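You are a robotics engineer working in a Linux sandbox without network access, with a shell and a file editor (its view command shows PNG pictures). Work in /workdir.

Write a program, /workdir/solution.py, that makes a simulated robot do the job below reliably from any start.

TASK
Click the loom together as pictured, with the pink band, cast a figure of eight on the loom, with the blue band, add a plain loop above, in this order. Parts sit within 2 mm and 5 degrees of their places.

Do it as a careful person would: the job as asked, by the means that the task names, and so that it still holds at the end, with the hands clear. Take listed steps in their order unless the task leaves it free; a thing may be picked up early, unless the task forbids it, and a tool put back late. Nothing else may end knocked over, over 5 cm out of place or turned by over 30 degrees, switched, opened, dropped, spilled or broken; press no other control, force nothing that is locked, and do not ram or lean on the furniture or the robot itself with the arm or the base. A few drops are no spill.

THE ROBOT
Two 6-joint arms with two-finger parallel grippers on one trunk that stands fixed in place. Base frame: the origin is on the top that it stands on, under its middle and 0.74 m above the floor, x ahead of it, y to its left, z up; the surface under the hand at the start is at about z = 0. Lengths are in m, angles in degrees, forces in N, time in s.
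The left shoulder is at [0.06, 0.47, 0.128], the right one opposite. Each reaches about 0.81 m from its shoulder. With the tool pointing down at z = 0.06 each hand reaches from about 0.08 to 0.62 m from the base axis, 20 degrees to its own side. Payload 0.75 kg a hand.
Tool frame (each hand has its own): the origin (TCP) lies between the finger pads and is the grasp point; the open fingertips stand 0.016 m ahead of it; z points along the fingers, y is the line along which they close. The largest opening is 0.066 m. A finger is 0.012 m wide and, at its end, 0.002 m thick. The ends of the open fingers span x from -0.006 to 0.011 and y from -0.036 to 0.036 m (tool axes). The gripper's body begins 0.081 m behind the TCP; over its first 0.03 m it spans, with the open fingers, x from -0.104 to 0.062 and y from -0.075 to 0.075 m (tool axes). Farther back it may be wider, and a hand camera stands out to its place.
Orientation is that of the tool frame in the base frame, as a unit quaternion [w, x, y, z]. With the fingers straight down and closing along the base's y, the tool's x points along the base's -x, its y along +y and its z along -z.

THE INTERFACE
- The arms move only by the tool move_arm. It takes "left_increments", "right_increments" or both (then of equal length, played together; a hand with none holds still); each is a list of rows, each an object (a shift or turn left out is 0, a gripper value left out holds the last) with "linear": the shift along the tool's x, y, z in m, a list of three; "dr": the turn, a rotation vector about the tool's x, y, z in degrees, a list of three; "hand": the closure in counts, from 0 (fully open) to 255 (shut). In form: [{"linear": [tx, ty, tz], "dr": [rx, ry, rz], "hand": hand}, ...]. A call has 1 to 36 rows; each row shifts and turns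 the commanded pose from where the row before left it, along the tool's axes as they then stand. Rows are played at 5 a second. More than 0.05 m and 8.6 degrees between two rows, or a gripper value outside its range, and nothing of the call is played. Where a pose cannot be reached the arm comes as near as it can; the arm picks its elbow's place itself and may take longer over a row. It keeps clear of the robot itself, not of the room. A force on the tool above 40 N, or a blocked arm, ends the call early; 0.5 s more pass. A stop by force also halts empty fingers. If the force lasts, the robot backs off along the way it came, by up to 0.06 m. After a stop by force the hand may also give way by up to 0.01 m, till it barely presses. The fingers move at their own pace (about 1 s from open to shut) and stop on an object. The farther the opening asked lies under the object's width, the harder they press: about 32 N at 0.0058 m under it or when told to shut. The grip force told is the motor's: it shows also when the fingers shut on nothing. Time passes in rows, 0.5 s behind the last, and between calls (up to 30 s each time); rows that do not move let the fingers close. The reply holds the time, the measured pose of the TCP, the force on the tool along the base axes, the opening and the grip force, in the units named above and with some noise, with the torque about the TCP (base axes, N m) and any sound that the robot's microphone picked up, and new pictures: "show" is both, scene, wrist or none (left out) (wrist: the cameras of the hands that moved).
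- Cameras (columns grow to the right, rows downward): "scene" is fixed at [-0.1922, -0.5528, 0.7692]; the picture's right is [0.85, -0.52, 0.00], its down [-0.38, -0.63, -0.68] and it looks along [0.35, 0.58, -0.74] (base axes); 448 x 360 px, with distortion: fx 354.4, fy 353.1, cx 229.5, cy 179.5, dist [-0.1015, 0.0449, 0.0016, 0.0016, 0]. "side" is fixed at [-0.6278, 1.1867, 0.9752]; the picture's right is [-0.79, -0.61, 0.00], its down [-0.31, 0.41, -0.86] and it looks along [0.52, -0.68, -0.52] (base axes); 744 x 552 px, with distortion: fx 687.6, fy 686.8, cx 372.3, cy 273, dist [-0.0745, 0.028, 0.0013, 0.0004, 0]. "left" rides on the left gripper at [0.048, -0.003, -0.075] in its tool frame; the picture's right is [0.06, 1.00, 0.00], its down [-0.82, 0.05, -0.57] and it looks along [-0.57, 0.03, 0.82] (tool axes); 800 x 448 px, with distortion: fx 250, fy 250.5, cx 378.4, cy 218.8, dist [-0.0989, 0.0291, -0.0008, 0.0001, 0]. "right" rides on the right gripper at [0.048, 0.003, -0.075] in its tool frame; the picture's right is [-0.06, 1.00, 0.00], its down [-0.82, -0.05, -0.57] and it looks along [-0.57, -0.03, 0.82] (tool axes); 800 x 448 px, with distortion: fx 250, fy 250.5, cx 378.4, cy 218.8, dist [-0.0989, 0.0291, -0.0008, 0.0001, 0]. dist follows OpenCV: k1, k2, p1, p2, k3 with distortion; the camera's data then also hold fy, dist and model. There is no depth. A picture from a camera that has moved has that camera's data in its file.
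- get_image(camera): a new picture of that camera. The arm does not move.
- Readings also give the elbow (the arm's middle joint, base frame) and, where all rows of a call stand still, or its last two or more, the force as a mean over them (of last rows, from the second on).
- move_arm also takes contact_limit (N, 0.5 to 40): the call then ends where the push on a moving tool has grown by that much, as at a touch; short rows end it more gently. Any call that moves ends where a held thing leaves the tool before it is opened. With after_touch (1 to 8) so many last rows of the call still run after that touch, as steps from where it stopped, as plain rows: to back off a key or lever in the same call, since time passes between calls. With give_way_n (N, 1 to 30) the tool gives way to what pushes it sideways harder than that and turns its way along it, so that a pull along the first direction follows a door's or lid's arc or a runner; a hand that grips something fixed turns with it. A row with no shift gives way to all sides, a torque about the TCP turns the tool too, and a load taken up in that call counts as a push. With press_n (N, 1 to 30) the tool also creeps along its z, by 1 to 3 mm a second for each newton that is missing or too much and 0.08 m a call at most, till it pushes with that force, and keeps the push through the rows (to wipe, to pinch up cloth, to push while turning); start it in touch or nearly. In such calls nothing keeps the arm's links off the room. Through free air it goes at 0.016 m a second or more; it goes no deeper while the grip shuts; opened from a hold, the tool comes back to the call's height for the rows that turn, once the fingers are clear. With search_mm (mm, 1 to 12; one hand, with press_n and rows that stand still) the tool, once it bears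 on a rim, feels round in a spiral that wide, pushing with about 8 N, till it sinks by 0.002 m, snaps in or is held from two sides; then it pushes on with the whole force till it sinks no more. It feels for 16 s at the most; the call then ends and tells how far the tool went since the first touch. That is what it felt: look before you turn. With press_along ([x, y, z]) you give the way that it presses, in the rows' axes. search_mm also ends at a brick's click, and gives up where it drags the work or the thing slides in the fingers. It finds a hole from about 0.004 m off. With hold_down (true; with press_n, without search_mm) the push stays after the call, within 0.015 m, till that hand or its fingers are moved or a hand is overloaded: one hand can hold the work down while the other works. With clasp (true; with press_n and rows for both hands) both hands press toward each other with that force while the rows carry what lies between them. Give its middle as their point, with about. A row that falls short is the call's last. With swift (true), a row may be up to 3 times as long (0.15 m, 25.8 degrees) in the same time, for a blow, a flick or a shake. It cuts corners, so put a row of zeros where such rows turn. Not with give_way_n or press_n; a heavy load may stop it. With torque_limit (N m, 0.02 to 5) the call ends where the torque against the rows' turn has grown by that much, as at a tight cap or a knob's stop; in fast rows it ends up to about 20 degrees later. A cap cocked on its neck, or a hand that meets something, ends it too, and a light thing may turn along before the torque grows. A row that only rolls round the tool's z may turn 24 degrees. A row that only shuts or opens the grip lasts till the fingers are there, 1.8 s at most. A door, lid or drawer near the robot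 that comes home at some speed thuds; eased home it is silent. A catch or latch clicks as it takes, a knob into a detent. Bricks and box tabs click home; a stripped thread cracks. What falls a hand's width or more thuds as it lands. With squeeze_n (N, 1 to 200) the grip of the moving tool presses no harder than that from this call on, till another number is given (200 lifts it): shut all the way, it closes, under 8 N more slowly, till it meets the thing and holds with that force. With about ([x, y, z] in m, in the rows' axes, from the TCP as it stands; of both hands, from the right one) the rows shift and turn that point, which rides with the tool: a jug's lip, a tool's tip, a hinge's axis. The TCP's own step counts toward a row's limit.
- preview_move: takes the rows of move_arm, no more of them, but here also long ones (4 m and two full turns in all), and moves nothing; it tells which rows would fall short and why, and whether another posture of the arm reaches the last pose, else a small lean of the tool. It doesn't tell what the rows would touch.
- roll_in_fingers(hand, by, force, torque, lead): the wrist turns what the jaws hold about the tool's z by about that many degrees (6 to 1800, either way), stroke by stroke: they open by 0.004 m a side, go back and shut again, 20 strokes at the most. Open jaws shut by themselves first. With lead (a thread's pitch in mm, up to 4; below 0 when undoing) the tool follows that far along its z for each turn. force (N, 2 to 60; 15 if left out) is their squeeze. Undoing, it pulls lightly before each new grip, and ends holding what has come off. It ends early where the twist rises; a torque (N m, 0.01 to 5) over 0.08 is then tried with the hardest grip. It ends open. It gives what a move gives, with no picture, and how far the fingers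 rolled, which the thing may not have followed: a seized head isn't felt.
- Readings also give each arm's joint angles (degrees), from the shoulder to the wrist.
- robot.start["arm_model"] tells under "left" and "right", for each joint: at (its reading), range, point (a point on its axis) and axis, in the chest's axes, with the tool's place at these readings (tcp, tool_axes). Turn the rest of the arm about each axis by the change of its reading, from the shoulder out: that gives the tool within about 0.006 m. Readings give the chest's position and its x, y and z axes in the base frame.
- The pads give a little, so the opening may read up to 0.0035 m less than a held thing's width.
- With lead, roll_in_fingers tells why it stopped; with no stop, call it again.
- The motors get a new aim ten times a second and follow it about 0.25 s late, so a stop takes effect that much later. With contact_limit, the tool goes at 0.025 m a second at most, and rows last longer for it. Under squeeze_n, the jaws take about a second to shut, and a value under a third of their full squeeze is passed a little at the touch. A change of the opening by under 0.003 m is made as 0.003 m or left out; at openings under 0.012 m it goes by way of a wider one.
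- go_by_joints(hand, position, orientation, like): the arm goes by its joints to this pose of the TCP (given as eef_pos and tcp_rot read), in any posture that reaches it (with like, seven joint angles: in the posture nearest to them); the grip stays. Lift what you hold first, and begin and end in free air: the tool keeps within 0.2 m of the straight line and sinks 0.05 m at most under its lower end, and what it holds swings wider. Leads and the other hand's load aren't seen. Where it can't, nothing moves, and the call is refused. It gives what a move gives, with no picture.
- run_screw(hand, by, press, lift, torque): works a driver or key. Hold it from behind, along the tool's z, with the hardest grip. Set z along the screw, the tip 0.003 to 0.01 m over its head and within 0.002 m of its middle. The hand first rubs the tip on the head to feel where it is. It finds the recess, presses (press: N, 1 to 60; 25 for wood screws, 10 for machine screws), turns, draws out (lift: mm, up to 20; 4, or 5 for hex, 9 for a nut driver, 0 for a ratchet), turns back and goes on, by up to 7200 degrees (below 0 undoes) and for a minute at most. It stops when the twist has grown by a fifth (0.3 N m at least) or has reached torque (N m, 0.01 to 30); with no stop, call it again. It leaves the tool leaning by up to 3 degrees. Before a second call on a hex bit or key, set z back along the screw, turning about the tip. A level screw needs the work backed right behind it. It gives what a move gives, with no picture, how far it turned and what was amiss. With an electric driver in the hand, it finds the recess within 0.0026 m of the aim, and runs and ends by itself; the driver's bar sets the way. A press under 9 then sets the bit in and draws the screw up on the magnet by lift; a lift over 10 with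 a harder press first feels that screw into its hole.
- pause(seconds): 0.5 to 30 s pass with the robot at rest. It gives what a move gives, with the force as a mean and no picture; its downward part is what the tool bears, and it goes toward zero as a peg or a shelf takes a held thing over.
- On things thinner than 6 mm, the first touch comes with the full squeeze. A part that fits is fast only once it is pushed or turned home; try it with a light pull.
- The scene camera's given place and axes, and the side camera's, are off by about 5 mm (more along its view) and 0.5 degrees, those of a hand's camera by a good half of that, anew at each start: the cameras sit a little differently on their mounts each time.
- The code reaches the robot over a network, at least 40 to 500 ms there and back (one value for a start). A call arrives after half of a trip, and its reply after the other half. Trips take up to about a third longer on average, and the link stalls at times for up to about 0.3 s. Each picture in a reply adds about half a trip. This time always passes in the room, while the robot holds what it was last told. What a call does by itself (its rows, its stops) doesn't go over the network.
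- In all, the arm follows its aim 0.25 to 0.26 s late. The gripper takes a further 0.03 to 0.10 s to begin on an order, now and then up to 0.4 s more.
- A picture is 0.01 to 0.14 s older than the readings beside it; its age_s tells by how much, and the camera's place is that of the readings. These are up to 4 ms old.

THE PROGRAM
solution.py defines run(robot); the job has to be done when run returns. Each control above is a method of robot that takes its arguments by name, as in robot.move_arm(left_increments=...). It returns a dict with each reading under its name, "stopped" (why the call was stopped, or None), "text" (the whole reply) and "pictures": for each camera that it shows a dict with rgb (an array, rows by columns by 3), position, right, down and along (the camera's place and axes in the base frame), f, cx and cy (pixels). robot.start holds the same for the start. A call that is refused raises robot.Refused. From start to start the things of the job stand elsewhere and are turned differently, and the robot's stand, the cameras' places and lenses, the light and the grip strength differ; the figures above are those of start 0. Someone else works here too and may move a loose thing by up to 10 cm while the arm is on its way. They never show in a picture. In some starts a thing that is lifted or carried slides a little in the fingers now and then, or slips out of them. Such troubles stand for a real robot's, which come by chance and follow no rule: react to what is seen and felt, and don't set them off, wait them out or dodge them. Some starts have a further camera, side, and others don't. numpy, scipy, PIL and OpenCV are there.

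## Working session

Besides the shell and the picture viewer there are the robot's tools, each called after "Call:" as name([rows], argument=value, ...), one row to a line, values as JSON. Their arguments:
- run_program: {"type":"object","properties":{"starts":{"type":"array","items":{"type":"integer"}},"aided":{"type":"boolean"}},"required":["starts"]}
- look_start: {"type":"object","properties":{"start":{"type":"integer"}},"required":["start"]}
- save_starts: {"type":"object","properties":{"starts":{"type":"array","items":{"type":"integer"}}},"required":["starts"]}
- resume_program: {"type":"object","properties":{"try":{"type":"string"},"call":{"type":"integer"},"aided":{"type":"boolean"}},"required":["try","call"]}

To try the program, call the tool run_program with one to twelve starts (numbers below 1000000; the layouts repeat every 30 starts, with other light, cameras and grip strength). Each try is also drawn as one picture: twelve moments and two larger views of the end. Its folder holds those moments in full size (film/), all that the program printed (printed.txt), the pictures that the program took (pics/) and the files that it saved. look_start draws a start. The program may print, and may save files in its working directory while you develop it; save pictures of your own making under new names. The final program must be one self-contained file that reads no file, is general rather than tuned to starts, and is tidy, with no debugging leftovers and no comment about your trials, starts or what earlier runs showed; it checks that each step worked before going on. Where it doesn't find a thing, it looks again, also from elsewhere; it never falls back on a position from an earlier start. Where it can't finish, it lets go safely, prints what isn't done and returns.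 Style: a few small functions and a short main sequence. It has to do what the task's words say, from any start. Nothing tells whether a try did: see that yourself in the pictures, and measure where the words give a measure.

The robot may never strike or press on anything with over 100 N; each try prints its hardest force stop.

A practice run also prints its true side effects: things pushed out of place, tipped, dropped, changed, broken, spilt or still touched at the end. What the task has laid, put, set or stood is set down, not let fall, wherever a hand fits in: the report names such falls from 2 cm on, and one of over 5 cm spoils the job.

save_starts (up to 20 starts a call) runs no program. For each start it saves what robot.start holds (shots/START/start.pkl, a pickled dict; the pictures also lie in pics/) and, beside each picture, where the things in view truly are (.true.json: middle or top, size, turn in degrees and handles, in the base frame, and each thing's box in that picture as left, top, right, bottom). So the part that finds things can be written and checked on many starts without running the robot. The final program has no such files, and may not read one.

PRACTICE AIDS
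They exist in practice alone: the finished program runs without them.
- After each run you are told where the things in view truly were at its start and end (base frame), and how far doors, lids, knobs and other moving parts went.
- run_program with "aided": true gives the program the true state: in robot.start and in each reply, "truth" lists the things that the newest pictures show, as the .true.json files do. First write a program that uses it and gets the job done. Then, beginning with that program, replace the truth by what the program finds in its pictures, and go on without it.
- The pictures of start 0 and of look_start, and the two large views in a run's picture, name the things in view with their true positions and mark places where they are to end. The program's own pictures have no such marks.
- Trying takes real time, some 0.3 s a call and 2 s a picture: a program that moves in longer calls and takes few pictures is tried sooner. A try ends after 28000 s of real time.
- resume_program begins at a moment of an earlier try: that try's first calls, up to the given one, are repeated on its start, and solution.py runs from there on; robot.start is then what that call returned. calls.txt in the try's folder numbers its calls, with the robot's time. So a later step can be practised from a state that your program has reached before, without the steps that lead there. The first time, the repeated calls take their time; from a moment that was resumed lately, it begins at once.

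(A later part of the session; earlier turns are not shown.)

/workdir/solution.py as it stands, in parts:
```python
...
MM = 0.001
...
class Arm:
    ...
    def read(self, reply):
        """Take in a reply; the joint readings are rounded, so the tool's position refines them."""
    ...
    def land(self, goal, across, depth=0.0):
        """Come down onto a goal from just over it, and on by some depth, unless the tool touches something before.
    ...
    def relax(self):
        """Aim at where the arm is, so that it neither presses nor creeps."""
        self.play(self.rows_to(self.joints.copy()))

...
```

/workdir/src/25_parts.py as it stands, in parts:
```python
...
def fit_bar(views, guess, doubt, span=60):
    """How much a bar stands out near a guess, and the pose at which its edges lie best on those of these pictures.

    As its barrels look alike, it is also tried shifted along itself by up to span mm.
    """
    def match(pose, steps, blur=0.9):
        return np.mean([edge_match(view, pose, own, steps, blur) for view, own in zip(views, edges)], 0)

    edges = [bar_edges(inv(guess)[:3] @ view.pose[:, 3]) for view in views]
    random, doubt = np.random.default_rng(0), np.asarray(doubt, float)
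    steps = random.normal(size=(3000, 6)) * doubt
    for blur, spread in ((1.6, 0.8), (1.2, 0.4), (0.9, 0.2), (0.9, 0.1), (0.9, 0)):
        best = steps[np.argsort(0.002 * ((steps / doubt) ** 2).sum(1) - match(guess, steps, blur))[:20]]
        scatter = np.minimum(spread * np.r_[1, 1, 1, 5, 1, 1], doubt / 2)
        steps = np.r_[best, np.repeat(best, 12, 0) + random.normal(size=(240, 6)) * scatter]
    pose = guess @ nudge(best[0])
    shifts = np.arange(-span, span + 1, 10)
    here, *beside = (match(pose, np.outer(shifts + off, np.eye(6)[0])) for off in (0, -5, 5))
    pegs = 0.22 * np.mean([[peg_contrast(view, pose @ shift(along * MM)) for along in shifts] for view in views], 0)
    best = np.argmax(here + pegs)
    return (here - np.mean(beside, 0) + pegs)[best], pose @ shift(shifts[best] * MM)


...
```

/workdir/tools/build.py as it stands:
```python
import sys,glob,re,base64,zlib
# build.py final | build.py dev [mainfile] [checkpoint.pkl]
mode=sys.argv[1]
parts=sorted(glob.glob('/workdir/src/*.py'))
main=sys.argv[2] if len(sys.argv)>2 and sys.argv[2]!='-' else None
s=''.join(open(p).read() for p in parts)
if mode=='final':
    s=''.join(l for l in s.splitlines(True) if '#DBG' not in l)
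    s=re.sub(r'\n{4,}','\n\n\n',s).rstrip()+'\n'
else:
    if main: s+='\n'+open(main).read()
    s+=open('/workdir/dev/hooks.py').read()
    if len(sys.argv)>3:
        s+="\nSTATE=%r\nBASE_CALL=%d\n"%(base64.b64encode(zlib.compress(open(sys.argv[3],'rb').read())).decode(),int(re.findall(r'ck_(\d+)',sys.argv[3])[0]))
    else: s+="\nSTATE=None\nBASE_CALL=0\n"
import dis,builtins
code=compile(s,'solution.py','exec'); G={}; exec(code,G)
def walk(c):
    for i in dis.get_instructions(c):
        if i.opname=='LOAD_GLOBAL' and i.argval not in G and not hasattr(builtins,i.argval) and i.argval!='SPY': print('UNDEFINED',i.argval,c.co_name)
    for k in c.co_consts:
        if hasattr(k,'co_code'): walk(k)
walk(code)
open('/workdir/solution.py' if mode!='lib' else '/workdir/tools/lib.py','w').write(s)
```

```bash
cd /workdir && cat src/50_handling.py
```

```text
# ---------------------------------------------------------------- planning

def over(tool):
    """The pose from which a part is looked at before it is gripped."""
    return shift(z=0.03) @ tool @ shift(-0.01)


def can_hold(scene, arm, grip, pose, bend):
    """Whether the hand fits round a part at this pose and can come and go, with its elbow bent at least so far."""
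    tool = pose @ grip.pose
    if not (arm.solve(tool)[2] > bend and all(scene.allows(arm, place) for place in (tool, over(tool)))):
        return False
    fingers = carry(tool, finger_points(grip.opening))
    return bool((scene.height_at(fingers) <= np.maximum(fingers[:, 2], 0)).all())


def holds(scene, part, pose, bend):
    return ((arm, grip) for grip in part.grips(pose) for arm in scene.arms if can_hold(scene, arm, grip, pose, bend))


def free_places(scene, hull, start, toward):
    """Level frames in which a hull is on the open table, those on the way from a point toward a pose first."""
    room = ndimage.distance_transform_edt(scene.table & (scene.heights == 0)) * MAP_STEP
    spots = MAP[::8, ::8][(room > 0.02)[::8, ::8] & (norm(MAP[::8, ::8], axis=-1) > 0.1)]
    spots = spots[np.argsort(norm(spots - start, axis=1) + 1.5 * norm(spots - toward[:3, 3], axis=1))][:500]
    yaws = sorted(range(0, 360, 30), key=lambda yaw: abs(wrap(yaw - yaw_of(toward))))
    places = (flat(x, y, yaw) for (x, y, _), yaw in product(spots, yaws))
    return (place for place in places if on_map(room, carry(place, hull)).min() > 0.015)


def plan(scene, part, seats, bend):
    """How many moves take the part to one of these seats, and the first move's arm, grip and goal; or None."""
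    def permitted(arm, grip, pose):
        return scene.permits(arm, [over(pose @ grip.pose), pose @ grip.pose])

    def places(rest):
        return (place @ rest for place in free_places(scene, carry(rest, part.hull), part.middle, seats[0]))

    def moves(options, goals):
        return ((arm, grip, goal) for goal in goals for arm, grip in options
                if (goal @ grip.pose)[2, 2] < -0.57 and can_hold(scene, arm, grip, goal, later))

    def finishes(pose, bend):
        return (end for end in ends if upright(pose) and can_hold(scene, *end[:2], pose, bend))

    scene.map_parts(without=part)
    later = max(bend, 35) + 2
    ends = [(arm, grip, seat) for seat, grip, arm in product(seats, part.home_grips, scene.arms)
            if scene.allows(arm, over(seat @ grip.pose)) and arm.solve(seat @ grip.pose)[2] > 45]
    ends.sort(key=lambda end: -ease(end[0], end[2] @ end[1].pose))
    for arm, grip, seat in finishes(part.pose, bend):
        if permitted(arm, grip, part.pose) and permitted(arm, grip, seat):
            return 1, (arm, grip, seat)
    ends = [end for end in ends if permitted(*end)]
    first = list(islice((hold for hold in holds(scene, part, part.pose, bend) if permitted(*hold, part.pose)), 6))
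    if not first:
        return None
    stands = list(islice((place for place in places(np.eye(4)) if any(finishes(place, later))), 300))
    for move in islice(moves(first, stands), 20):
        if permitted(*move):
            return 2, move
    for rest in sorted(part.rests, key=upright, reverse=True) if stands else []:
        for move in islice(moves(first, places(rest)), 300):
            second = list(islice(holds(scene, part, move[2], later), 6))
            if any(moves(second, stands[::3])) and permitted(*move):
                return 3, move
    return None


def ease(arm, tool):
    """How comfortable a pose is: the arm not stretched and the wrist not wound up."""
    joints = arm.solve(tool)
    return min(joints[2], 70) - abs(joints[5]) / 30


def choose_move(scene, kind, seats):
    """The loose part of a kind that is fewest moves from these seats, their number and the first of them; or None.

    A part that has fallen on the board comes first.
    """
    loose = [part for part in scene.loose if isinstance(part, kind)]
    for parts, bend in product(([part for part in loose if part.raised], loose), (45, 35, 20)):
        plans = []
        for part in parts:
            found = plan(scene, part, seats, bend)
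            plans += [(part, *found)] if found else []
            if found and found[0] == 1:
                break
        if plans:
            return min(plans, key=lambda entry: entry[1])
    return None


# ---------------------------------------------------------------- handling

def rise(arm, height=0.03):
    goal = arm.lifted(arm.pose, height)
    for _ in range(3):
        if arm.pose[2, 3] < goal[2, 3] - 0.005:
            arm.move(goal, stride=0.012)


def descend(arm, tool):
    """Bring the open fingers down to a pose from over it."""
    arm.move(shift(z=0.014) @ tool)
    arm.settle(shift(z=0.014) @ tool, 1.5, 3.0, 3)
    for _ in range(3):
        arm.move(shift(z=0.006) @ tool, stride=0.004)
        n = len(TRACE)  #DBG
        arm.land(tool, 0.7)
        miss = (arm.pose - tool)[:3, 3] / MM
        say('  down', sum(t[0] == 'land' for t in TRACE[n:]), miss, step_between(tool, arm.pose)[3:], arm.force)  #DBG
        if -1.5 < miss[2] < 2.5 and norm(miss[:2]) < 1.5:
            break
    arm.relax()


def locate(scene, arm, part, grip):
    """Bring the hand over a part and find its pose again; where it shows faintly from there, look across it."""
    scene.travel(arm, over(part.pose @ grip.pose), opening=grip.opening)
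    pose = part.fit(arm.look(), part.pose, part.doubt())
    say('  located', VIEWS[-1].name, VIEWS[-1].count, None if pose is None else step_between(part.pose, pose))  #DBG
    if pose is not None:
        return pose
    scene.map_parts()
    views = scene.views_across(flat(*part.middle[:2], yaw_of(part.pose)), 0.165, part.hull[:, :2].max(0) / MM + 8, arm)
    poses = [pose for pose in (part.fit(view, part.pose, part.doubt()) for view in views) if pose is not None]
    say('  across', [(v.name, float(v.count)) for v in views], [step_between(part.pose, pose)[:3] for pose in poses])  #DBG
    if not poses:
        raise Trouble('a %s was not where it had been' % part.name)
    pose = poses[0] @ nudge(step_between(poses[0], poses[-1]) / 2)
    scene.make_way(arm)
    scene.map_parts(without=part)
    scene.travel(arm, over(pose @ grip.pose), opening=grip.opening)
    return pose


def pick(scene, arm, part, grip):
    """Grip a part and lift it; gives its pose in the tool's frame."""
    part.pose = locate(scene, arm, part, grip)
    descend(arm, part.pose @ grip.pose)
    arm.grip(0, grip.squeeze)
    say('  gripped', arm.width, step_between(part.pose @ grip.pose, arm.pose), arm.force)  #DBG
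    if abs(arm.width - grip.width) > 0.0035:
        let_go(arm, grip.opening)
        raise Trouble('a %s was missed' % part.name)
    held = inv(arm.pose) @ part.pose
    held[1, 3] = inv(grip.pose)[1, 3]
    arm.load = carry(held, part.hull)
    rise(arm, 0.025)
    return held


def let_go(arm, opening):
    """Open the fingers and lift them; one that sticks on something may stop them, or shove the hand aside."""
    start = arm.pose
    try:
        arm.grip(opening)
    except Trouble:
        arm.grip(opening)
    arm.load = NOTHING
    say('  opened', (arm.pose - start)[:3, 3] / MM, arm.force)  #DBG
    if norm((arm.pose - start)[:2, 3]) > 2 * MM:
        arm.move(shift(z=4 * MM) @ start)
        say('  back', (arm.pose - start)[:3, 3] / MM, arm.force)  #DBG
    rise(arm)
    say('  risen', (arm.pose - start)[:3, 3] / MM)  #DBG


def measure_held(part, grip, view, held, doubt):
    """The pose in the tool's frame of the part in the fingers, where it may have slid; None if it hardly shows."""
    if view.width < grip.width - 0.004:
        raise Trouble('a %s slipped from the fingers' % part.name)
    for spread in (1, 4):
        pose = part.fit(view, view.arm.pose @ held, np.multiply(doubt, spread))
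        say('  in hand', view.name, view.count, None if pose is None else step_between(view.arm.pose @ held, pose), view.arm.width)  #DBG
        if pose is not None:
            return inv(view.arm.pose) @ pose
    return None


def set_down(arm, tool, opening):
    """Lower the hand onto a pose from over it, till its load rests on the table, and let go there."""
    arm.move(shift(z=0.007) @ tool, stride=0.008)
    arm.land(tool, 1.5, 2 * MM)
    say('  put', step_between(tool, arm.pose), arm.force)  #DBG
    if (arm.pose - tool)[2, 3] > 0.008 and arm.force[2] < TOUCH:
        raise Trouble('the %s arm did not get down to the table' % arm.side)
    miss = (arm.pose - tool)[:2, 3]
    arm.relax()
    let_go(arm, opening)
    return miss


def put_down(scene, arm, part, grip, held, goal):
    """Set the held part down on the table, where it is taken up in another way."""
    scene.travel(arm, shift(z=0.025) @ goal @ inv(held))
    seen = measure_held(part, grip, arm.look(), held, [1.0, 1.0, 1.0, 2, 2, 2])
    tool = goal @ inv(held if seen is None else seen)
    part.pose = shift(*set_down(arm, tool, grip.opening)) @ goal


def set_aside(scene, arm):
    """Set the hand's load down on the nearest open table, at the slant that it has."""
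    slanted = turn('z', -yaw_of(arm.pose)) @ shift(*-arm.pose[:3, 3]) @ arm.pose
    hull = carry(slanted, np.r_[arm.load, finger_points(arm.width + 0.012)[:54]])
    for place in free_places(scene, hull, arm.pose[:3, 3], arm.pose):
        tool = shift(z=-hull[:, 2].min()) @ place @ slanted
        if scene.allows(arm, tool, margin=4) and arm.solve(tool)[2] > 45 and scene.permits(arm, [tool]):
            scene.travel(arm, shift(z=0.025) @ tool)
            return set_down(arm, tool, arm.width + 0.012)
    raise Trouble('there is no room on the table')


def empty_hand(scene, arm):
    """Lift the hand clear and put down whatever it still holds, which may slip on the way."""
    for _ in range(4):
        with suppress(Trouble):
            rise(arm, 0.025)
            if len(arm.load) and arm.width > 0.0003:
                set_aside(scene, arm)
            arm.load = NOTHING
            return


def sight_board(scene, arm):
    """A picture, with the arm's calibration touched up so that it shows the board in its place."""
    view = arm.look()
    seen, _, count = fit_board(view, inv(scene.board) @ view.pose, [1.0] * 3 + [0.1] * 3, (8, 4, 3))
    if count > 60:
        arm.tweak = scene.board @ seen @ inv(view.pose) @ arm.tweak
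        say('  tweak', count, (scene.board @ seen - view.pose)[:3, 3] / MM)  #DBG
        view.pose = scene.board @ seen
    return view


def press(arm, floor):
    """Push ever harder until something snaps in; give up if the tool stays high over its floor or slides past it.

    A light push is kept at the end, so that the hand cannot pull the part out again.
    """
    with suppress(Trouble):
        for force in range(7, 38, 3):
            if arm.snapped or force > 13 and not -2 * MM < (arm.pose - floor)[2, 3] < 3 * MM:
                break
            arm.push(force)
            say('  push', force, (arm.pose - floor)[:3, 3] / MM, arm.force, arm.snapped)  #DBG
        for _ in range(5):
            if arm.force[2] > 7:
                arm.push(arm.force[2] / 2 + 1.5)
        say('  eased', (arm.pose - floor)[:3, 3] / MM, arm.force)  #DBG


def insert(scene, arm, part, grip, held, seat):
    """Line the held part up with its seat, lower it in and push, until it has snapped in or is down in it."""
    scene.travel(arm, shift(z=0.03) @ seat @ inv(held))
    for x, y in ((0, 0), (0, 0), (0, 0), (0.8, 0), (-0.8, 0), (0, 0.7), (0, -0.7), (0, 0)):
        arm.move(shift(z=part.lead_in + 0.006) @ seat @ inv(held), stride=0.008)
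        view = sight_board(scene, arm)
        held = measure_held(part, grip, view, held, [2, 0.7, 0.6, 0.5, 1, 1.5])
        if held is None:
            raise Trouble('a %s shifted in the fingers' % part.name)
        if part.backwards(view, arm.pose @ held):
            raise Backwards('a %s is the wrong way round' % part.name)
        aim = seat @ shift(x * MM, y * MM)
        n = len(TRACE)  #DBG
        arm.land(shift(z=part.lead_in) @ aim @ inv(held), 0.4, part.lead_in)
        say('  landed', sum(t[0] == 'land' for t in TRACE[n:]), step_between(seat, arm.pose @ held), arm.force)  #DBG
        if arm.snapped or norm(step_between(aim, arm.pose @ held)[:2]) < part.play:
            press(arm, aim @ inv(held))
            if arm.snapped or (arm.pose @ held - seat)[2, 3] < 1.5 * MM:
                return
    raise Trouble('a %s did not go into its seat' % part.name)


def thumb_in(arm, part):
    """Press a part that lies in its seat home with the fingertips, which stand aslant on its rims."""
    floors = [part.pose @ shift(*part.crown) @ reach_down(0, yaw) for yaw in (45, 135, 225, 315)]
    floor = min(floors, key=lambda pose: norm(arm.solve(pose) - arm.joints))
    arm.grip(part.crown_width)
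    descend(arm, shift(z=1.5 * MM) @ floor)
    press(arm, floor)
    rise(arm, 0.02)


def click_in(scene, arm, part, grip, held, seat):
    """Put the held part in its seat, anew if need be; it is in once it was heard to snap and is not seen elsewhere."""
    for _ in range(3):
        insert(scene, arm, part, grip, held, seat)
        let_go(arm, grip.opening)
        pose = part.fit(sight_board(scene, arm), seat, [1, 1, 1, 0.5, 0.5, 1])
        say('  seated', arm.snapped, VIEWS[-1].name, VIEWS[-1].count, None if pose is None else step_between(seat, pose))  #DBG
        part.pose, miss = seat, 0 if pose is None else norm(step_between(seat, pose)[:2])
        if not arm.snapped and pose is not None and miss < 1.5:
            thumb_in(arm, part)
        if arm.snapped and miss < 3:
            scene.loose.remove(part)
            scene.seated.append(part)
            return
        held = pick(scene, arm, part, grip)
    raise Trouble('a %s did not snap in' % part.name)


def recover(scene, arm, part, grip, trouble):
    """After a move has failed: note where, put down what the hand holds and find the part again."""
    scene.failed.append((arm, arm.pose))
    carried = len(arm.load)
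    empty_hand(scene, arm)
    held = arm.pose @ inv(grip.pose) @ turn('z', 180 * isinstance(trouble, Backwards))
    scene.loose.remove(part)
    scene.map_parts()
    search(scene, type(part), flat(*held[:2, 3], yaw_of(held)) if carried else part.pose)


def advance(scene, part, count, move):
    """Make the first of so many moves that take a part to its seat; tells whether it is in."""
    arm, grip, goal = move
    say(part.name, count, arm.side, part.pose[:2, 3] / MM, '->', goal[:2, 3] / MM, np.round(yaw_of(goal)), 'tilt', np.round(np.degrees(np.arccos(-(part.pose @ grip.pose)[2, 2]))), 'J3', arm.solve(part.pose @ grip.pose)[2].round(), SPY.n + BASE_CALL)  #DBG
    try:
        scene.map_parts()
        scene.make_way(arm)
        scene.map_parts(without=part)
        (click_in if count == 1 else put_down)(scene, arm, part, grip, pick(scene, arm, part, grip), goal)
    except Trouble as trouble:
        trouble_seen(scene, arm, trouble)  #DBG
        recover(scene, arm, part, grip, trouble)
    scene.map_parts()
    if part not in scene.seated: checkpoint(scene, 'put down')  #DBG
    return part in scene.seated


def fill_seat(scene, kind, seat):
    """Click a part of a kind into a seat; with none in reach, look for them all anew."""
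    seats = [scene.board @ seat @ turn('z', yaw) for yaw in kind.ways]
    for _ in range(14):
        choice = choose_move(scene, kind, seats)
        if choice is None:
            say('NO PLAN', [p.middle / MM for p in scene.loose if isinstance(p, kind)]); checkpoint(scene, 'no plan')  #DBG
            loose = [part for part in scene.loose if isinstance(part, kind)]
            scene.loose, scene.failed = [part for part in scene.loose if part not in loose], []
            scene.map_parts()
            search(scene, kind, loose[0].pose if loose else scene.board @ kind.rests[0])
            choice = choose_move(scene, kind, seats)
        if choice is None:
            raise Trouble('no %s is within reach' % kind.name)
        if advance(scene, *choice):
            return
    raise Trouble('no %s could be brought to its seat' % kind.name)
```

```bash
cd /workdir && python - <<'E'
p='src/25_parts.py'; s=open(p).read()
s=s.replace("    best = np.argmax(here + pegs)\n","    best = np.argmax(here + pegs - 0.0004 * abs(shifts))\n"); open(p,'w').write(s)
p='src/50_handling.py'; s=open(p).read()
s=s.replace("""        arm.land(tool, 0.7)
        miss = (arm.pose - tool)[:3, 3] / MM
""","""        arm.land(tool, 0.7)
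        arm.relax()
        miss = (arm.pose - tool)[:3, 3] / MM
""")
s=s.replace("""norm(miss[:2]) < 1.5:
            break
    arm.relax()
""","""norm(miss[:2]) < 1.5:
            break
""")
open(p,'w').write(s)
E
grep -n "def descend" -A14 src/50_handling.py; cp -r src src_bak16; python tools/build.py final; cp solution.py dev/final_089.py; wc solution.py; grep -n -i "dbg\|say(\|TRACE\|checkpoint\|start [0-9]\|trial\|pickle\|open(" solution.py; python -m pyflakes solution.py 2>/dev/null; python -c "import solution"; awk 'length>120' solution.py | wc -l
```

```text
105:def descend(arm, tool):
106-    """Bring the open fingers down to a pose from over it."""
107-    arm.move(shift(z=0.014) @ tool)
108-    arm.settle(shift(z=0.014) @ tool, 1.5, 3.0, 3)
109-    for _ in range(3):
110-        arm.move(shift(z=0.006) @ tool, stride=0.004)
111-        n = len(TRACE)  #DBG
112-        arm.land(tool, 0.7)
113-        arm.relax()
114-        miss = (arm.pose - tool)[:3, 3] / MM
115-        say('  down', sum(t[0] == 'land' for t in TRACE[n:]), miss, step_between(tool, arm.pose)[3:], arm.force)  #DBG
116-        if -1.5 < miss[2] < 2.5 and norm(miss[:2]) < 1.5:
117-            break
118-
119-
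 1893 12430 93947 solution.py
0
```

Call:
run_program(starts=[170,171,172,173,174,175,176,177,178,179])

```text
start 170: the program ran to its end; ended at 1521 s after 1260 calls; force stops 0; side effects: none; picture: runs/089_start170/film.png
truly, at the start (base frame, m): cross piece middle [0.14, 0.011, 0.005], turned 178.0 degrees; cross piece middle [0.371, -0.086, 0.005], turned 104.0 degrees; cross piece middle [0.348, -0.255, 0.005], turned 70.0 degrees; cross piece middle [0.239, -0.158, 0.005], turned -171.0 degrees; peg bar middle [0.18, 0.328, 0.004], turned 154.0 degrees; peg bar middle [0.293, 0.239, 0.004], turned 160.0 degrees; peg bar middle [0.391, 0.16, 0.004], turned 103.0 degrees; peg bar middle [0.361, 0.383, 0.004], turned 123.0 degrees; loom board middle [0.235, 0.07, 0.009], turned -90.0 degrees; leaflet middle [0.535, 0.231, 0.133], turned -90.0 degrees; cast-on chart middle [0.499, -0.15, 0.089], turned -90.0 degrees
truly, at the end (base frame, m): cross piece middle [0.235, 0.16, 0.019], turned 90.0 degrees; cross piece middle [0.235, 0.04, 0.019], turned 89.0 degrees; cross piece middle [0.235, -0.02, 0.019], turned 90.0 degrees; cross piece middle [0.235, 0.1, 0.019], turned -90.0 degrees; peg bar middle [0.252, 0.13, 0.026], turned -90.0 degrees; peg bar middle [0.252, 0.01, 0.026], turned -90.0 degrees; peg bar middle [0.218, 0.13, 0.026], turned -90.0 degrees; peg bar middle [0.218, 0.01, 0.026], turned -90.0 degrees; pink band middle [0.252, -0.031, 0.026]; loom board middle [0.235, 0.07, 0.009], turned -90.0 degrees; blue band middle [0.252, -0.03, 0.029]; notebook middle [0.535, -0.49, 0.007], turned -82.0 degrees; leaflet middle [0.535, 0.231, 0.133], turned -90.0 degrees; cast-on chart middle [0.499, -0.15, 0.089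], turned -90.0 degrees

start 171: the program ran to its end; ended at 1731 s after 1244 calls; force stops 0; side effects: none; picture: runs/089_start171/film.png
truly, at the start (base frame, m): cross piece middle [0.276, -0.155, 0.005], turned 154.0 degrees; cross piece middle [0.337, -0.155, 0.005], turned -150.0 degrees; cross piece middle [0.412, -0.266, 0.005], turned 61.0 degrees; cross piece middle [0.165, -0.117, 0.005], turned -140.0 degrees; peg bar middle [0.107, 0.163, 0.004], turned -101.0 degrees; peg bar middle [0.316, 0.347, 0.004], turned -82.0 degrees; peg bar middle [0.386, 0.251, 0.004], turned 115.0 degrees; peg bar middle [0.193, 0.063, 0.004], turned -58.0 degrees; loom board middle [0.285, 0.07, 0.009], turned -90.0 degrees; cast-on chart middle [0.549, -0.15, 0.089], turned -90.0 degrees; leaflet middle [0.609, 0.274, 0.133], turned -87.0 degrees
truly, at the end (base frame, m): cross piece middle [0.285, 0.04, 0.019], turned 90.0 degrees; cross piece middle [0.285, 0.1, 0.019], turned -89.0 degrees; cross piece middle [0.285, -0.02, 0.019], turned 90.0 degrees; cross piece middle [0.285, 0.16, 0.019], turned -90.0 degrees; peg bar middle [0.302, 0.01, 0.026], turned -90.0 degrees; peg bar middle [0.302, 0.13, 0.026], turned -90.0 degrees; peg bar middle [0.268, 0.01, 0.026], turned -90.0 degrees; peg bar middle [0.268, 0.13, 0.026], turned -90.0 degrees; pink band middle [0.302, -0.031, 0.025]; loom board middle [0.285, 0.07, 0.009], turned -90.0 degrees; blue band middle [0.302, -0.03, 0.031]; notebook middle [0.585, -0.49, 0.007], turned -82.0 degrees; leaflet middle [0.609, 0.274, 0.133], turned -87.0 degrees

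start 172: the program ran to its end; ended at 1184 s after 860 calls; force stops 0; side effects: none; picture: runs/089_start172/film.png
truly, at the start (base frame, m): cross piece middle [0.387, -0.202, 0.005], turned 165.0 degrees; cross piece middle [0.102, -0.051, 0.005], turned -68.0 degrees; cross piece middle [0.235, -0.447, 0.005], turned -30.0 degrees; cross piece middle [0.041, -0.257, 0.005], turned 128.0 degrees; peg bar middle [0.308, 0.244, 0.004], turned -179.0 degrees; peg bar middle [0.341, 0.196, 0.004], turned -9.0 degrees; peg bar middle [0.033, 0.134, 0.004], turned -102.0 degrees; peg bar middle [0.363, 0.099, 0.004], turned 163.0 degrees; loom board middle [0.235, -0.03, 0.009], turned -90.0 degrees; cast-on chart middle [0.499, -0.25, 0.089], turned -90.0 degrees; leaflet middle [0.559, 0.179, 0.133], turned -89.0 degrees
truly, at the end (base frame, m): cross piece middle [0.235, 0.0, 0.019], turned 90.0 degrees; cross piece middle [0.235, -0.12, 0.019], turned -90.0 degrees; cross piece middle [0.235, -0.06, 0.019], turned -90.0 degrees; cross piece middle [0.235, 0.06, 0.019], turned 90.0 degrees; peg bar middle [0.252, 0.03, 0.026], turned -90.0 degrees; peg bar middle [0.218, 0.03, 0.026], turned -90.0 degrees; peg bar middle [0.218, -0.09, 0.026], turned -90.0 degrees; peg bar middle [0.252, -0.09, 0.026], turned -90.0 degrees; pink band middle [0.251, -0.131, 0.025]; loom board middle [0.235, -0.03, 0.009], turned -90.0 degrees; blue band middle [0.252, -0.13, 0.03]; cast-on chart middle [0.499, -0.25, 0.089], turned -90.0 degrees; notebook middle [0.535, -0.59, 0.007], turned -82.0 degrees; leaflet middle [0.559, 0.179, 0.133], turned -89.0 degrees

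start 173: the program ran to its end; ended at 1942 s after 1175 calls; force stops 0; side effects: none; picture: runs/089_start173/film.png
truly, at the start (base frame, m): cross piece middle [0.124, -0.173, 0.005], turned -159.0 degrees; cross piece middle [0.139, -0.284, 0.005], turned -166.0 degrees; cross piece middle [0.304, -0.119, 0.005], turned -142.0 degrees; cross piece middle [0.304, -0.286, 0.005], turned 97.0 degrees; peg bar middle [0.129, -0.078, 0.004], turned -108.0 degrees; peg bar middle [0.035, 0.099, 0.004], turned -17.0 degrees; peg bar middle [0.339, 0.142, 0.004], turned 98.0 degrees; peg bar middle [0.256, 0.241, 0.004], turned -115.0 degrees; loom board middle [0.235, -0.08, 0.009], turned -90.0 degrees; cast-on chart middle [0.499, -0.3, 0.089], turned -90.0 degrees; leaflet middle [0.514, 0.197, 0.133], turned -86.0 degrees; notebook middle [0.535, -0.64, 0.007], turned -82.0 degrees
truly, at the end (base frame, m): cross piece middle [0.235, -0.05, 0.019], turned -90.0 degrees; cross piece middle [0.235, -0.17, 0.019], turned -90.0 degrees; cross piece middle [0.235, 0.01, 0.019], turned -89.0 degrees; cross piece middle [0.235, -0.11, 0.019], turned 90.0 degrees; peg bar middle [0.252, -0.14, 0.026], turned -90.0 degrees; peg bar middle [0.218, -0.02, 0.026], turned -90.0 degrees; peg bar middle [0.218, -0.14, 0.026], turned -90.0 degrees; peg bar middle [0.252, -0.02, 0.026], turned -90.0 degrees; pink band middle [0.252, -0.181, 0.025]; loom board middle [0.235, -0.08, 0.009], turned -90.0 degrees; blue band middle [0.252, -0.18, 0.029]; cast-on chart middle [0.499, -0.3, 0.089], turned -90.0 degrees; notebook middle [0.535, -0.64, 0.007], turned -82.0 degrees; leaflet middle [0.514, 0.197, 0.133], turned -86.0 degrees

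start 174: the program ran to its end; ended at 1357 s after 1019 calls; force stops 0; side effects: none; picture: runs/089_start174/film.png
truly, at the start (base frame, m): cross piece middle [0.238, -0.361, 0.005], turned -135.0 degrees; cross piece middle [0.092, -0.185, 0.005], turned -36.0 degrees; cross piece middle [0.295, -0.25, 0.005], turned -145.0 degrees; cross piece middle [0.017, -0.281, 0.005], turned -127.0 degrees; peg bar middle [0.208, 0.168, 0.004], turned -88.0 degrees; peg bar middle [0.086, 0.193, 0.004], turned 143.0 degrees; peg bar middle [0.09, -0.027, 0.004], turned -103.0 degrees; peg bar middle [0.254, 0.001, 0.004], turned -101.0 degrees; loom board middle [0.185, -0.08, 0.009], turned -90.0 degrees; leaflet middle [0.501, 0.121, 0.133], turned -87.0 degrees; cast-on chart middle [0.449, -0.3, 0.089], turned -90.0 degrees
truly, at the end (base frame, m): cross piece middle [0.185, -0.05, 0.019], turned -90.0 degrees; cross piece middle [0.185, 0.01, 0.019], turned -90.0 degrees; cross piece middle [0.185, -0.11, 0.019], turned -91.0 degrees; cross piece middle [0.185, -0.17, 0.019], turned -91.0 degrees; peg bar middle [0.202, -0.14, 0.026], turned -90.0 degrees; peg bar middle [0.202, -0.02, 0.026], turned -90.0 degrees; peg bar middle [0.168, -0.02, 0.026], turned -90.0 degrees; peg bar middle [0.168, -0.14, 0.026], turned -90.0 degrees; pink band middle [0.202, -0.181, 0.026]; loom board middle [0.185, -0.08, 0.009], turned -90.0 degrees; blue band middle [0.202, -0.18, 0.029]; cast-on chart middle [0.449, -0.3, 0.089], turned -90.0 degrees; notebook middle [0.485, -0.64, 0.007], turned -82.0 degrees; leaflet middle [0.501, 0.121, 0.133], turned -87.0 degrees

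start 175: the program ran to its end; ended at 1595 s after 1170 calls; force stops 0; side effects: none; picture: runs/089_start175/film.png
truly, at the start (base frame, m): cross piece middle [0.378, -0.111, 0.005], turned -178.0 degrees; cross piece middle [0.215, -0.188, 0.005], turned 54.0 degrees; cross piece middle [0.42, 0.141, 0.005], turned -180.0 degrees; cross piece middle [0.344, -0.213, 0.005], turned -160.0 degrees; peg bar middle [0.398, 0.267, 0.004], turned 92.0 degrees; peg bar middle [0.34, 0.146, 0.006], turned 83.0 degrees; peg bar middle [0.076, 0.142, 0.004], turned 10.0 degrees; peg bar middle [0.277, 0.257, 0.004], turned -102.0 degrees; loom board middle [0.235, 0.02, 0.009], turned -90.0 degrees; cast-on chart middle [0.499, -0.2, 0.089], turned -90.0 degrees; leaflet middle [0.563, 0.211, 0.133], turned -91.0 degrees
truly, at the end (base frame, m): cross piece middle [0.235, -0.07, 0.019], turned -90.0 degrees; cross piece middle [0.235, 0.05, 0.019], turned 90.0 degrees; cross piece middle [0.235, 0.11, 0.019], turned -90.0 degrees; cross piece middle [0.235, -0.01, 0.019], turned -90.0 degrees; peg bar middle [0.218, 0.08, 0.026], turned -90.0 degrees; peg bar middle [0.218, -0.04, 0.026], turned -90.0 degrees; peg bar middle [0.252, 0.08, 0.026], turned -90.0 degrees; peg bar middle [0.252, -0.04, 0.026], turned -90.0 degrees; pink band middle [0.252, -0.081, 0.025]; loom board middle [0.235, 0.02, 0.009], turned -90.0 degrees; blue band middle [0.252, -0.08, 0.03]; notebook middle [0.535, -0.54, 0.007], turned -82.0 degrees; cast-on chart middle [0.499, -0.2, 0.089], turned -90.0 degrees; leaflet middle [0.563, 0.211, 0.133], turned -91.0 degrees

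start 176: the program ran to its end; ended at 1287 s after 992 calls; force stops 0; side effects: none; picture: runs/089_start176/film.png
truly, at the start (base frame, m): cross piece middle [0.096, -0.093, 0.005], turned 163.0 degrees; cross piece middle [0.402, -0.238, 0.005], turned -135.0 degrees; cross piece middle [0.356, -0.149, 0.005], turned -62.0 degrees; cross piece middle [0.362, -0.061, 0.005], turned -28.0 degrees; peg bar middle [0.351, 0.289, 0.004], turned -140.0 degrees; peg bar middle [0.233, 0.36, 0.004], turned -24.0 degrees; peg bar middle [0.157, 0.172, 0.004], turned 9.0 degrees; peg bar middle [0.396, 0.181, 0.004], turned -143.0 degrees; loom board middle [0.285, 0.07, 0.009], turned -90.0 degrees; cast-on chart middle [0.549, -0.15, 0.089], turned -90.0 degrees; leaflet middle [0.587, 0.24, 0.133], turned -89.0 degrees
truly, at the end (base frame, m): cross piece middle [0.285, 0.16, 0.019], turned 91.0 degrees; cross piece middle [0.285, -0.02, 0.019], turned -90.0 degrees; cross piece middle [0.285, 0.1, 0.019], turned -90.0 degrees; cross piece middle [0.285, 0.04, 0.019], turned -90.0 degrees; peg bar middle [0.302, 0.01, 0.026], turned -90.0 degrees; peg bar middle [0.302, 0.13, 0.026], turned -90.0 degrees; peg bar middle [0.268, 0.01, 0.026], turned -90.0 degrees; peg bar middle [0.268, 0.13, 0.026], turned -90.0 degrees; pink band middle [0.301, -0.031, 0.025]; loom board middle [0.285, 0.07, 0.009], turned -90.0 degrees; blue band middle [0.302, -0.03, 0.029]; notebook middle [0.585, -0.49, 0.007], turned -82.0 degrees; leaflet middle [0.587, 0.24, 0.133], turned -89.0 degrees

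start 177: the program ran to its end; ended at 1300 s after 1109 calls; force stops 0; side effects: none; picture: runs/089_start177/film.png
truly, at the start (base frame, m): cross piece middle [0.253, -0.23, 0.005], turned -47.0 degrees; cross piece middle [0.256, -0.308, 0.005], turned 169.0 degrees; cross piece middle [0.38, -0.138, 0.005], turned 20.0 degrees; cross piece middle [0.399, -0.054, 0.005], turned 165.0 degrees; peg bar middle [0.106, 0.323, 0.004], turned 11.0 degrees; peg bar middle [0.158, 0.214, 0.004], turned -126.0 degrees; peg bar middle [0.343, 0.375, 0.004], turned -97.0 degrees; peg bar middle [0.35, 0.165, 0.004], turned -50.0 degrees; loom board middle [0.235, 0.02, 0.009], turned -90.0 degrees; leaflet middle [0.543, 0.223, 0.133], turned -85.0 degrees; cast-on chart middle [0.499, -0.2, 0.089], turned -90.0 degrees
truly, at the end (base frame, m): cross piece middle [0.235, 0.05, 0.019], turned -90.0 degrees; cross piece middle [0.235, 0.11, 0.019], turned 90.0 degrees; cross piece middle [0.235, -0.01, 0.019], turned 91.0 degrees; cross piece middle [0.235, -0.07, 0.019], turned 90.0 degrees; peg bar middle [0.252, 0.08, 0.026], turned -90.0 degrees; peg bar middle [0.252, -0.04, 0.026], turned -90.0 degrees; peg bar middle [0.218, 0.08, 0.026], turned -90.0 degrees; peg bar middle [0.218, -0.04, 0.026], turned -90.0 degrees; pink band middle [0.252, -0.081, 0.026]; loom board middle [0.235, 0.02, 0.009], turned -90.0 degrees; blue band middle [0.252, -0.08, 0.03]; notebook middle [0.535, -0.54, 0.007], turned -82.0 degrees; cast-on chart middle [0.499, -0.2, 0.089], turned -90.0 degrees; leaflet middle [0.543, 0.223, 0.133], turned -85.0 degrees

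start 178: the program ran to its end; ended at 1181 s after 1004 calls; force stops 0; side effects: none; picture: runs/089_start178/film.png
truly, at the start (base frame, m): cross piece middle [0.329, -0.08, 0.005], turned -102.0 degrees; cross piece middle [0.313, -0.207, 0.005], turned -66.0 degrees; cross piece middle [0.106, -0.227, 0.005], turned 75.0 degrees; cross piece middle [0.08, -0.128, 0.005], turned 20.0 degrees; peg bar middle [0.102, 0.146, 0.004], turned 78.0 degrees; peg bar middle [0.223, 0.271, 0.004], turned 47.0 degrees; peg bar middle [0.351, 0.235, 0.004], turned -128.0 degrees; peg bar middle [0.012, 0.229, 0.004], turned 99.0 degrees; loom board middle [0.235, 0.02, 0.009], turned -90.0 degrees; cast-on chart middle [0.499, -0.2, 0.089], turned -90.0 degrees; leaflet middle [0.528, 0.182, 0.133], turned -92.0 degrees
truly, at the end (base frame, m): cross piece middle [0.235, 0.11, 0.019], turned -90.0 degrees; cross piece middle [0.235, 0.05, 0.019], turned -90.0 degrees; cross piece middle [0.235, -0.07, 0.019], turned 90.0 degrees; cross piece middle [0.235, -0.01, 0.019], turned 90.0 degrees; peg bar middle [0.218, -0.04, 0.026], turned -90.0 degrees; peg bar middle [0.218, 0.08, 0.026], turned -90.0 degrees; peg bar middle [0.252, 0.08, 0.026], turned -90.0 degrees; peg bar middle [0.252, -0.04, 0.026], turned -90.0 degrees; pink band middle [0.252, -0.081, 0.025]; loom board middle [0.235, 0.02, 0.009], turned -90.0 degrees; blue band middle [0.252, -0.08, 0.03]; notebook middle [0.535, -0.54, 0.007], turned -82.0 degrees; cast-on chart middle [0.499, -0.2, 0.089], turned -90.0 degrees; leaflet middle [0.528, 0.182, 0.133], turned -92.0 degrees

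start 179: the program ran to its end; ended at 1454 s after 1216 calls; force stops 0; side effects: none; picture: runs/089_start179/film.png
truly, at the start (base frame, m): cross piece middle [0.12, -0.267, 0.005], turned -174.0 degrees; cross piece middle [0.096, -0.056, 0.005], turned 168.0 degrees; cross piece middle [0.365, -0.146, 0.005], turned 70.0 degrees; cross piece middle [0.063, -0.23, 0.005], turned -149.0 degrees; peg bar middle [0.367, 0.334, 0.004], turned 76.0 degrees; peg bar middle [0.293, 0.363, 0.004], turned -103.0 degrees; peg bar middle [0.37, 0.156, 0.004], turned 116.0 degrees; peg bar middle [0.124, 0.299, 0.004], turned -101.0 degrees; loom board middle [0.235, 0.02, 0.009], turned -90.0 degrees; leaflet middle [0.533, 0.191, 0.133], turned -92.0 degrees; cast-on chart middle [0.499, -0.2, 0.089], turned -90.0 degrees
truly, at the end (base frame, m): cross piece middle [0.235, -0.07, 0.019], turned -90.0 degrees; cross piece middle [0.235, 0.11, 0.019], turned 90.0 degrees; cross piece middle [0.235, -0.01, 0.019], turned 90.0 degrees; cross piece middle [0.235, 0.05, 0.019], turned -90.0 degrees; peg bar middle [0.218, -0.04, 0.026], turned -90.0 degrees; peg bar middle [0.252, 0.08, 0.026], turned -90.0 degrees; peg bar middle [0.218, 0.08, 0.026], turned -90.0 degrees; peg bar middle [0.252, -0.04, 0.026], turned -90.0 degrees; pink band middle [0.252, -0.081, 0.025]; loom board middle [0.235, 0.02, 0.009], turned -90.0 degrees; blue band middle [0.252, -0.08, 0.031]; notebook middle [0.535, -0.54, 0.007], turned -82.0 degrees; cast-on chart middle [0.499, -0.2, 0.089], turned -90.0 degrees; leaflet middle [0.533, 0.191, 0.133], turned -92.0 degrees
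```

```bash
cd /workdir && for d in runs/089_start*; do echo "== $d"; cat $d/printed.txt | head -20; done; cat tools/lastfinal.py; python tools/lastfinal.py 089
```

```text
== runs/089_start170
== runs/089_start171
== runs/089_start172
== runs/089_start173
== runs/089_start174
== runs/089_start175
== runs/089_start176
== runs/089_start177
== runs/089_start178
== runs/089_start179
import sys, glob, os, cv2, numpy as np
sys.path.insert(0,'/workdir/tools')
from common import tile, save
ims=[];lab=[]
for d in sorted(glob.glob('/workdir/runs/%s_*'%sys.argv[1])):
    fs=sorted(glob.glob(d+'/pics/*_left.png'),key=lambda f:int(os.path.basename(f).split('_')[0]))
    im=cv2.imread(fs[-1])[...,::-1].astype(np.float32)
    r,g,b=np.moveaxis(np.log(im+4),-1,0)
    pink=((r-g>0.55)&(r-b>0.4)&(im[...,0]>70)).astype(np.float32)
    y,x=np.unravel_index(cv2.GaussianBlur(pink,(0,0),14).argmax(),pink.shape)
    M=np.array([[3.2,0,(45-x)*3.2],[0,3.2,(50-y)*3.2]])
    ims.append(cv2.warpAffine(im,M,(288,320),flags=cv2.INTER_CUBIC)); lab.append(d.split('start')[-1])
save('a',tile(ims,5,lab))
```

View /workdir/v/a.png

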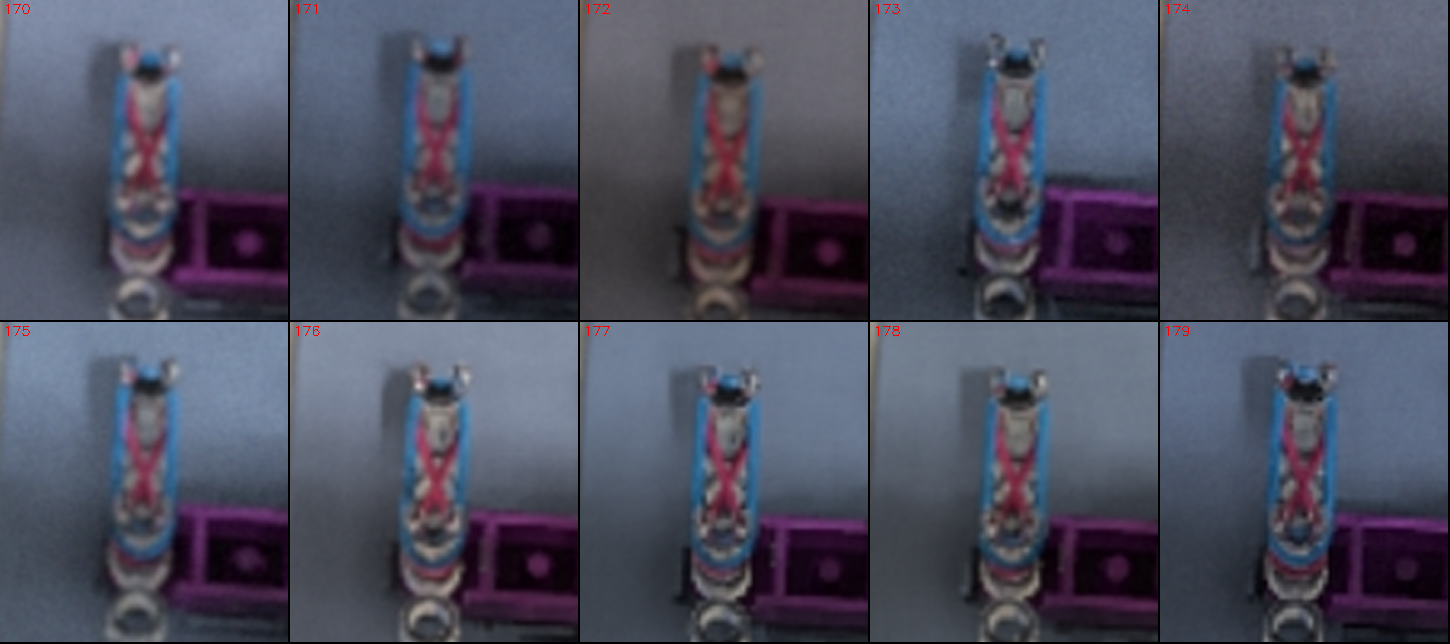

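```bash
cd /workdir && ls runs/089_start170 && head -c 1200 runs/089_start170/calls.txt; echo; for d in runs/089_start*; do echo "$d: $(grep -c -i 'stop' $d/calls.txt) stop, $(grep -c -i 'thud' $d/calls.txt) thud, $(grep -c -i 'slip\|left the' $d/calls.txt) slip, $(grep -c -i 'pop' $d/calls.txt) pop, $(grep -c -i 'snap' $d/calls.txt) snap, $(grep -c -i 'refus' $d/calls.txt) refused"; done
```

```text
calls.txt
film
film.png
pics
printed.txt
solution.py
1 0.2 s preview_move
2 3.0 s move_arm
3 4.8 s move_arm
4 5.0 s preview_move
5 10.7 s move_arm
6 12.7 s move_arm
7 12.8 s preview_move
8 14.6 s move_arm
9 16.4 s move_arm
10 17.1 s move_arm
11 17.3 s preview_move
12 20.5 s move_arm
13 22.5 s move_arm
14 23.2 s move_arm
15 23.4 s preview_move
16 25.4 s move_arm
17 27.1 s move_arm
18 27.9 s move_arm
19 28.0 s preview_move
20 30.0 s move_arm
21 31.8 s move_arm
22 32.5 s move_arm
23 32.7 s preview_move
24 34.9 s move_arm
25 35.6 s move_arm
26 35.8 s preview_move
27 37.8 s move_arm
28 38.5 s move_arm
29 38.8 s preview_move
30 44.6 s move_arm
31 46.5 s move_arm
32 46.7 s preview_move
33 48.4 s move_arm
34 50.2 s move_arm
35 51.0 s move_arm
36 51.1 s preview_move
37 54.3 s move_arm
38 56.3 s move_arm
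39 57.0 s move_arm
40 57.2 s preview_move
41 59.2 s move_arm
42 61.0 s move_arm
43 61.7 s move_arm
44 61.9 s preview_move
45 64.0 s move_arm
46 65.8 s move_arm
47 66.6 s move_arm
48 66.7 s preview_move
49 68.9 s move_arm
50 69.7 s move_arm
51 69.8 s preview_move
52 71.8 s move_arm
53 72.6 s move_arm
54 72.8 s preview_move
55 78.6 s move_arm
56 80.6 s move_arm
57 82.1 s preview_move
58 89.3 s move_arm
59 91.2 s move_arm
60 92.0 s move_arm
61 92
runs/089_start170: 0 stop, 0 thud, 0 slip, 0 pop, 0 snap, 0 refused
runs/089_start171: 0 stop, 0 thud, 0 slip, 0 pop, 0 snap, 0 refused
runs/089_start172: 0 stop, 0 thud, 0 slip, 0 pop, 0 snap, 0 refused
runs/089_start173: 0 stop, 0 thud, 0 slip, 0 pop, 0 snap, 0 refused
runs/089_start174: 0 stop, 0 thud, 0 slip, 0 pop, 0 snap, 0 refused
runs/089_start175: 0 stop, 0 thud, 0 slip, 0 pop, 0 snap, 0 refused
runs/089_start176: 0 stop, 0 thud, 0 slip, 0 pop, 0 snap, 0 refused
runs/089_start177: 0 stop, 0 thud, 0 slip, 0 pop, 0 snap, 0 refused
runs/089_start178: 0 stop, 0 thud, 0 slip, 0 pop, 0 snap, 0 refused
runs/089_start179: 0 stop, 0 thud, 0 slip, 0 pop, 0 snap, 0 refused
```

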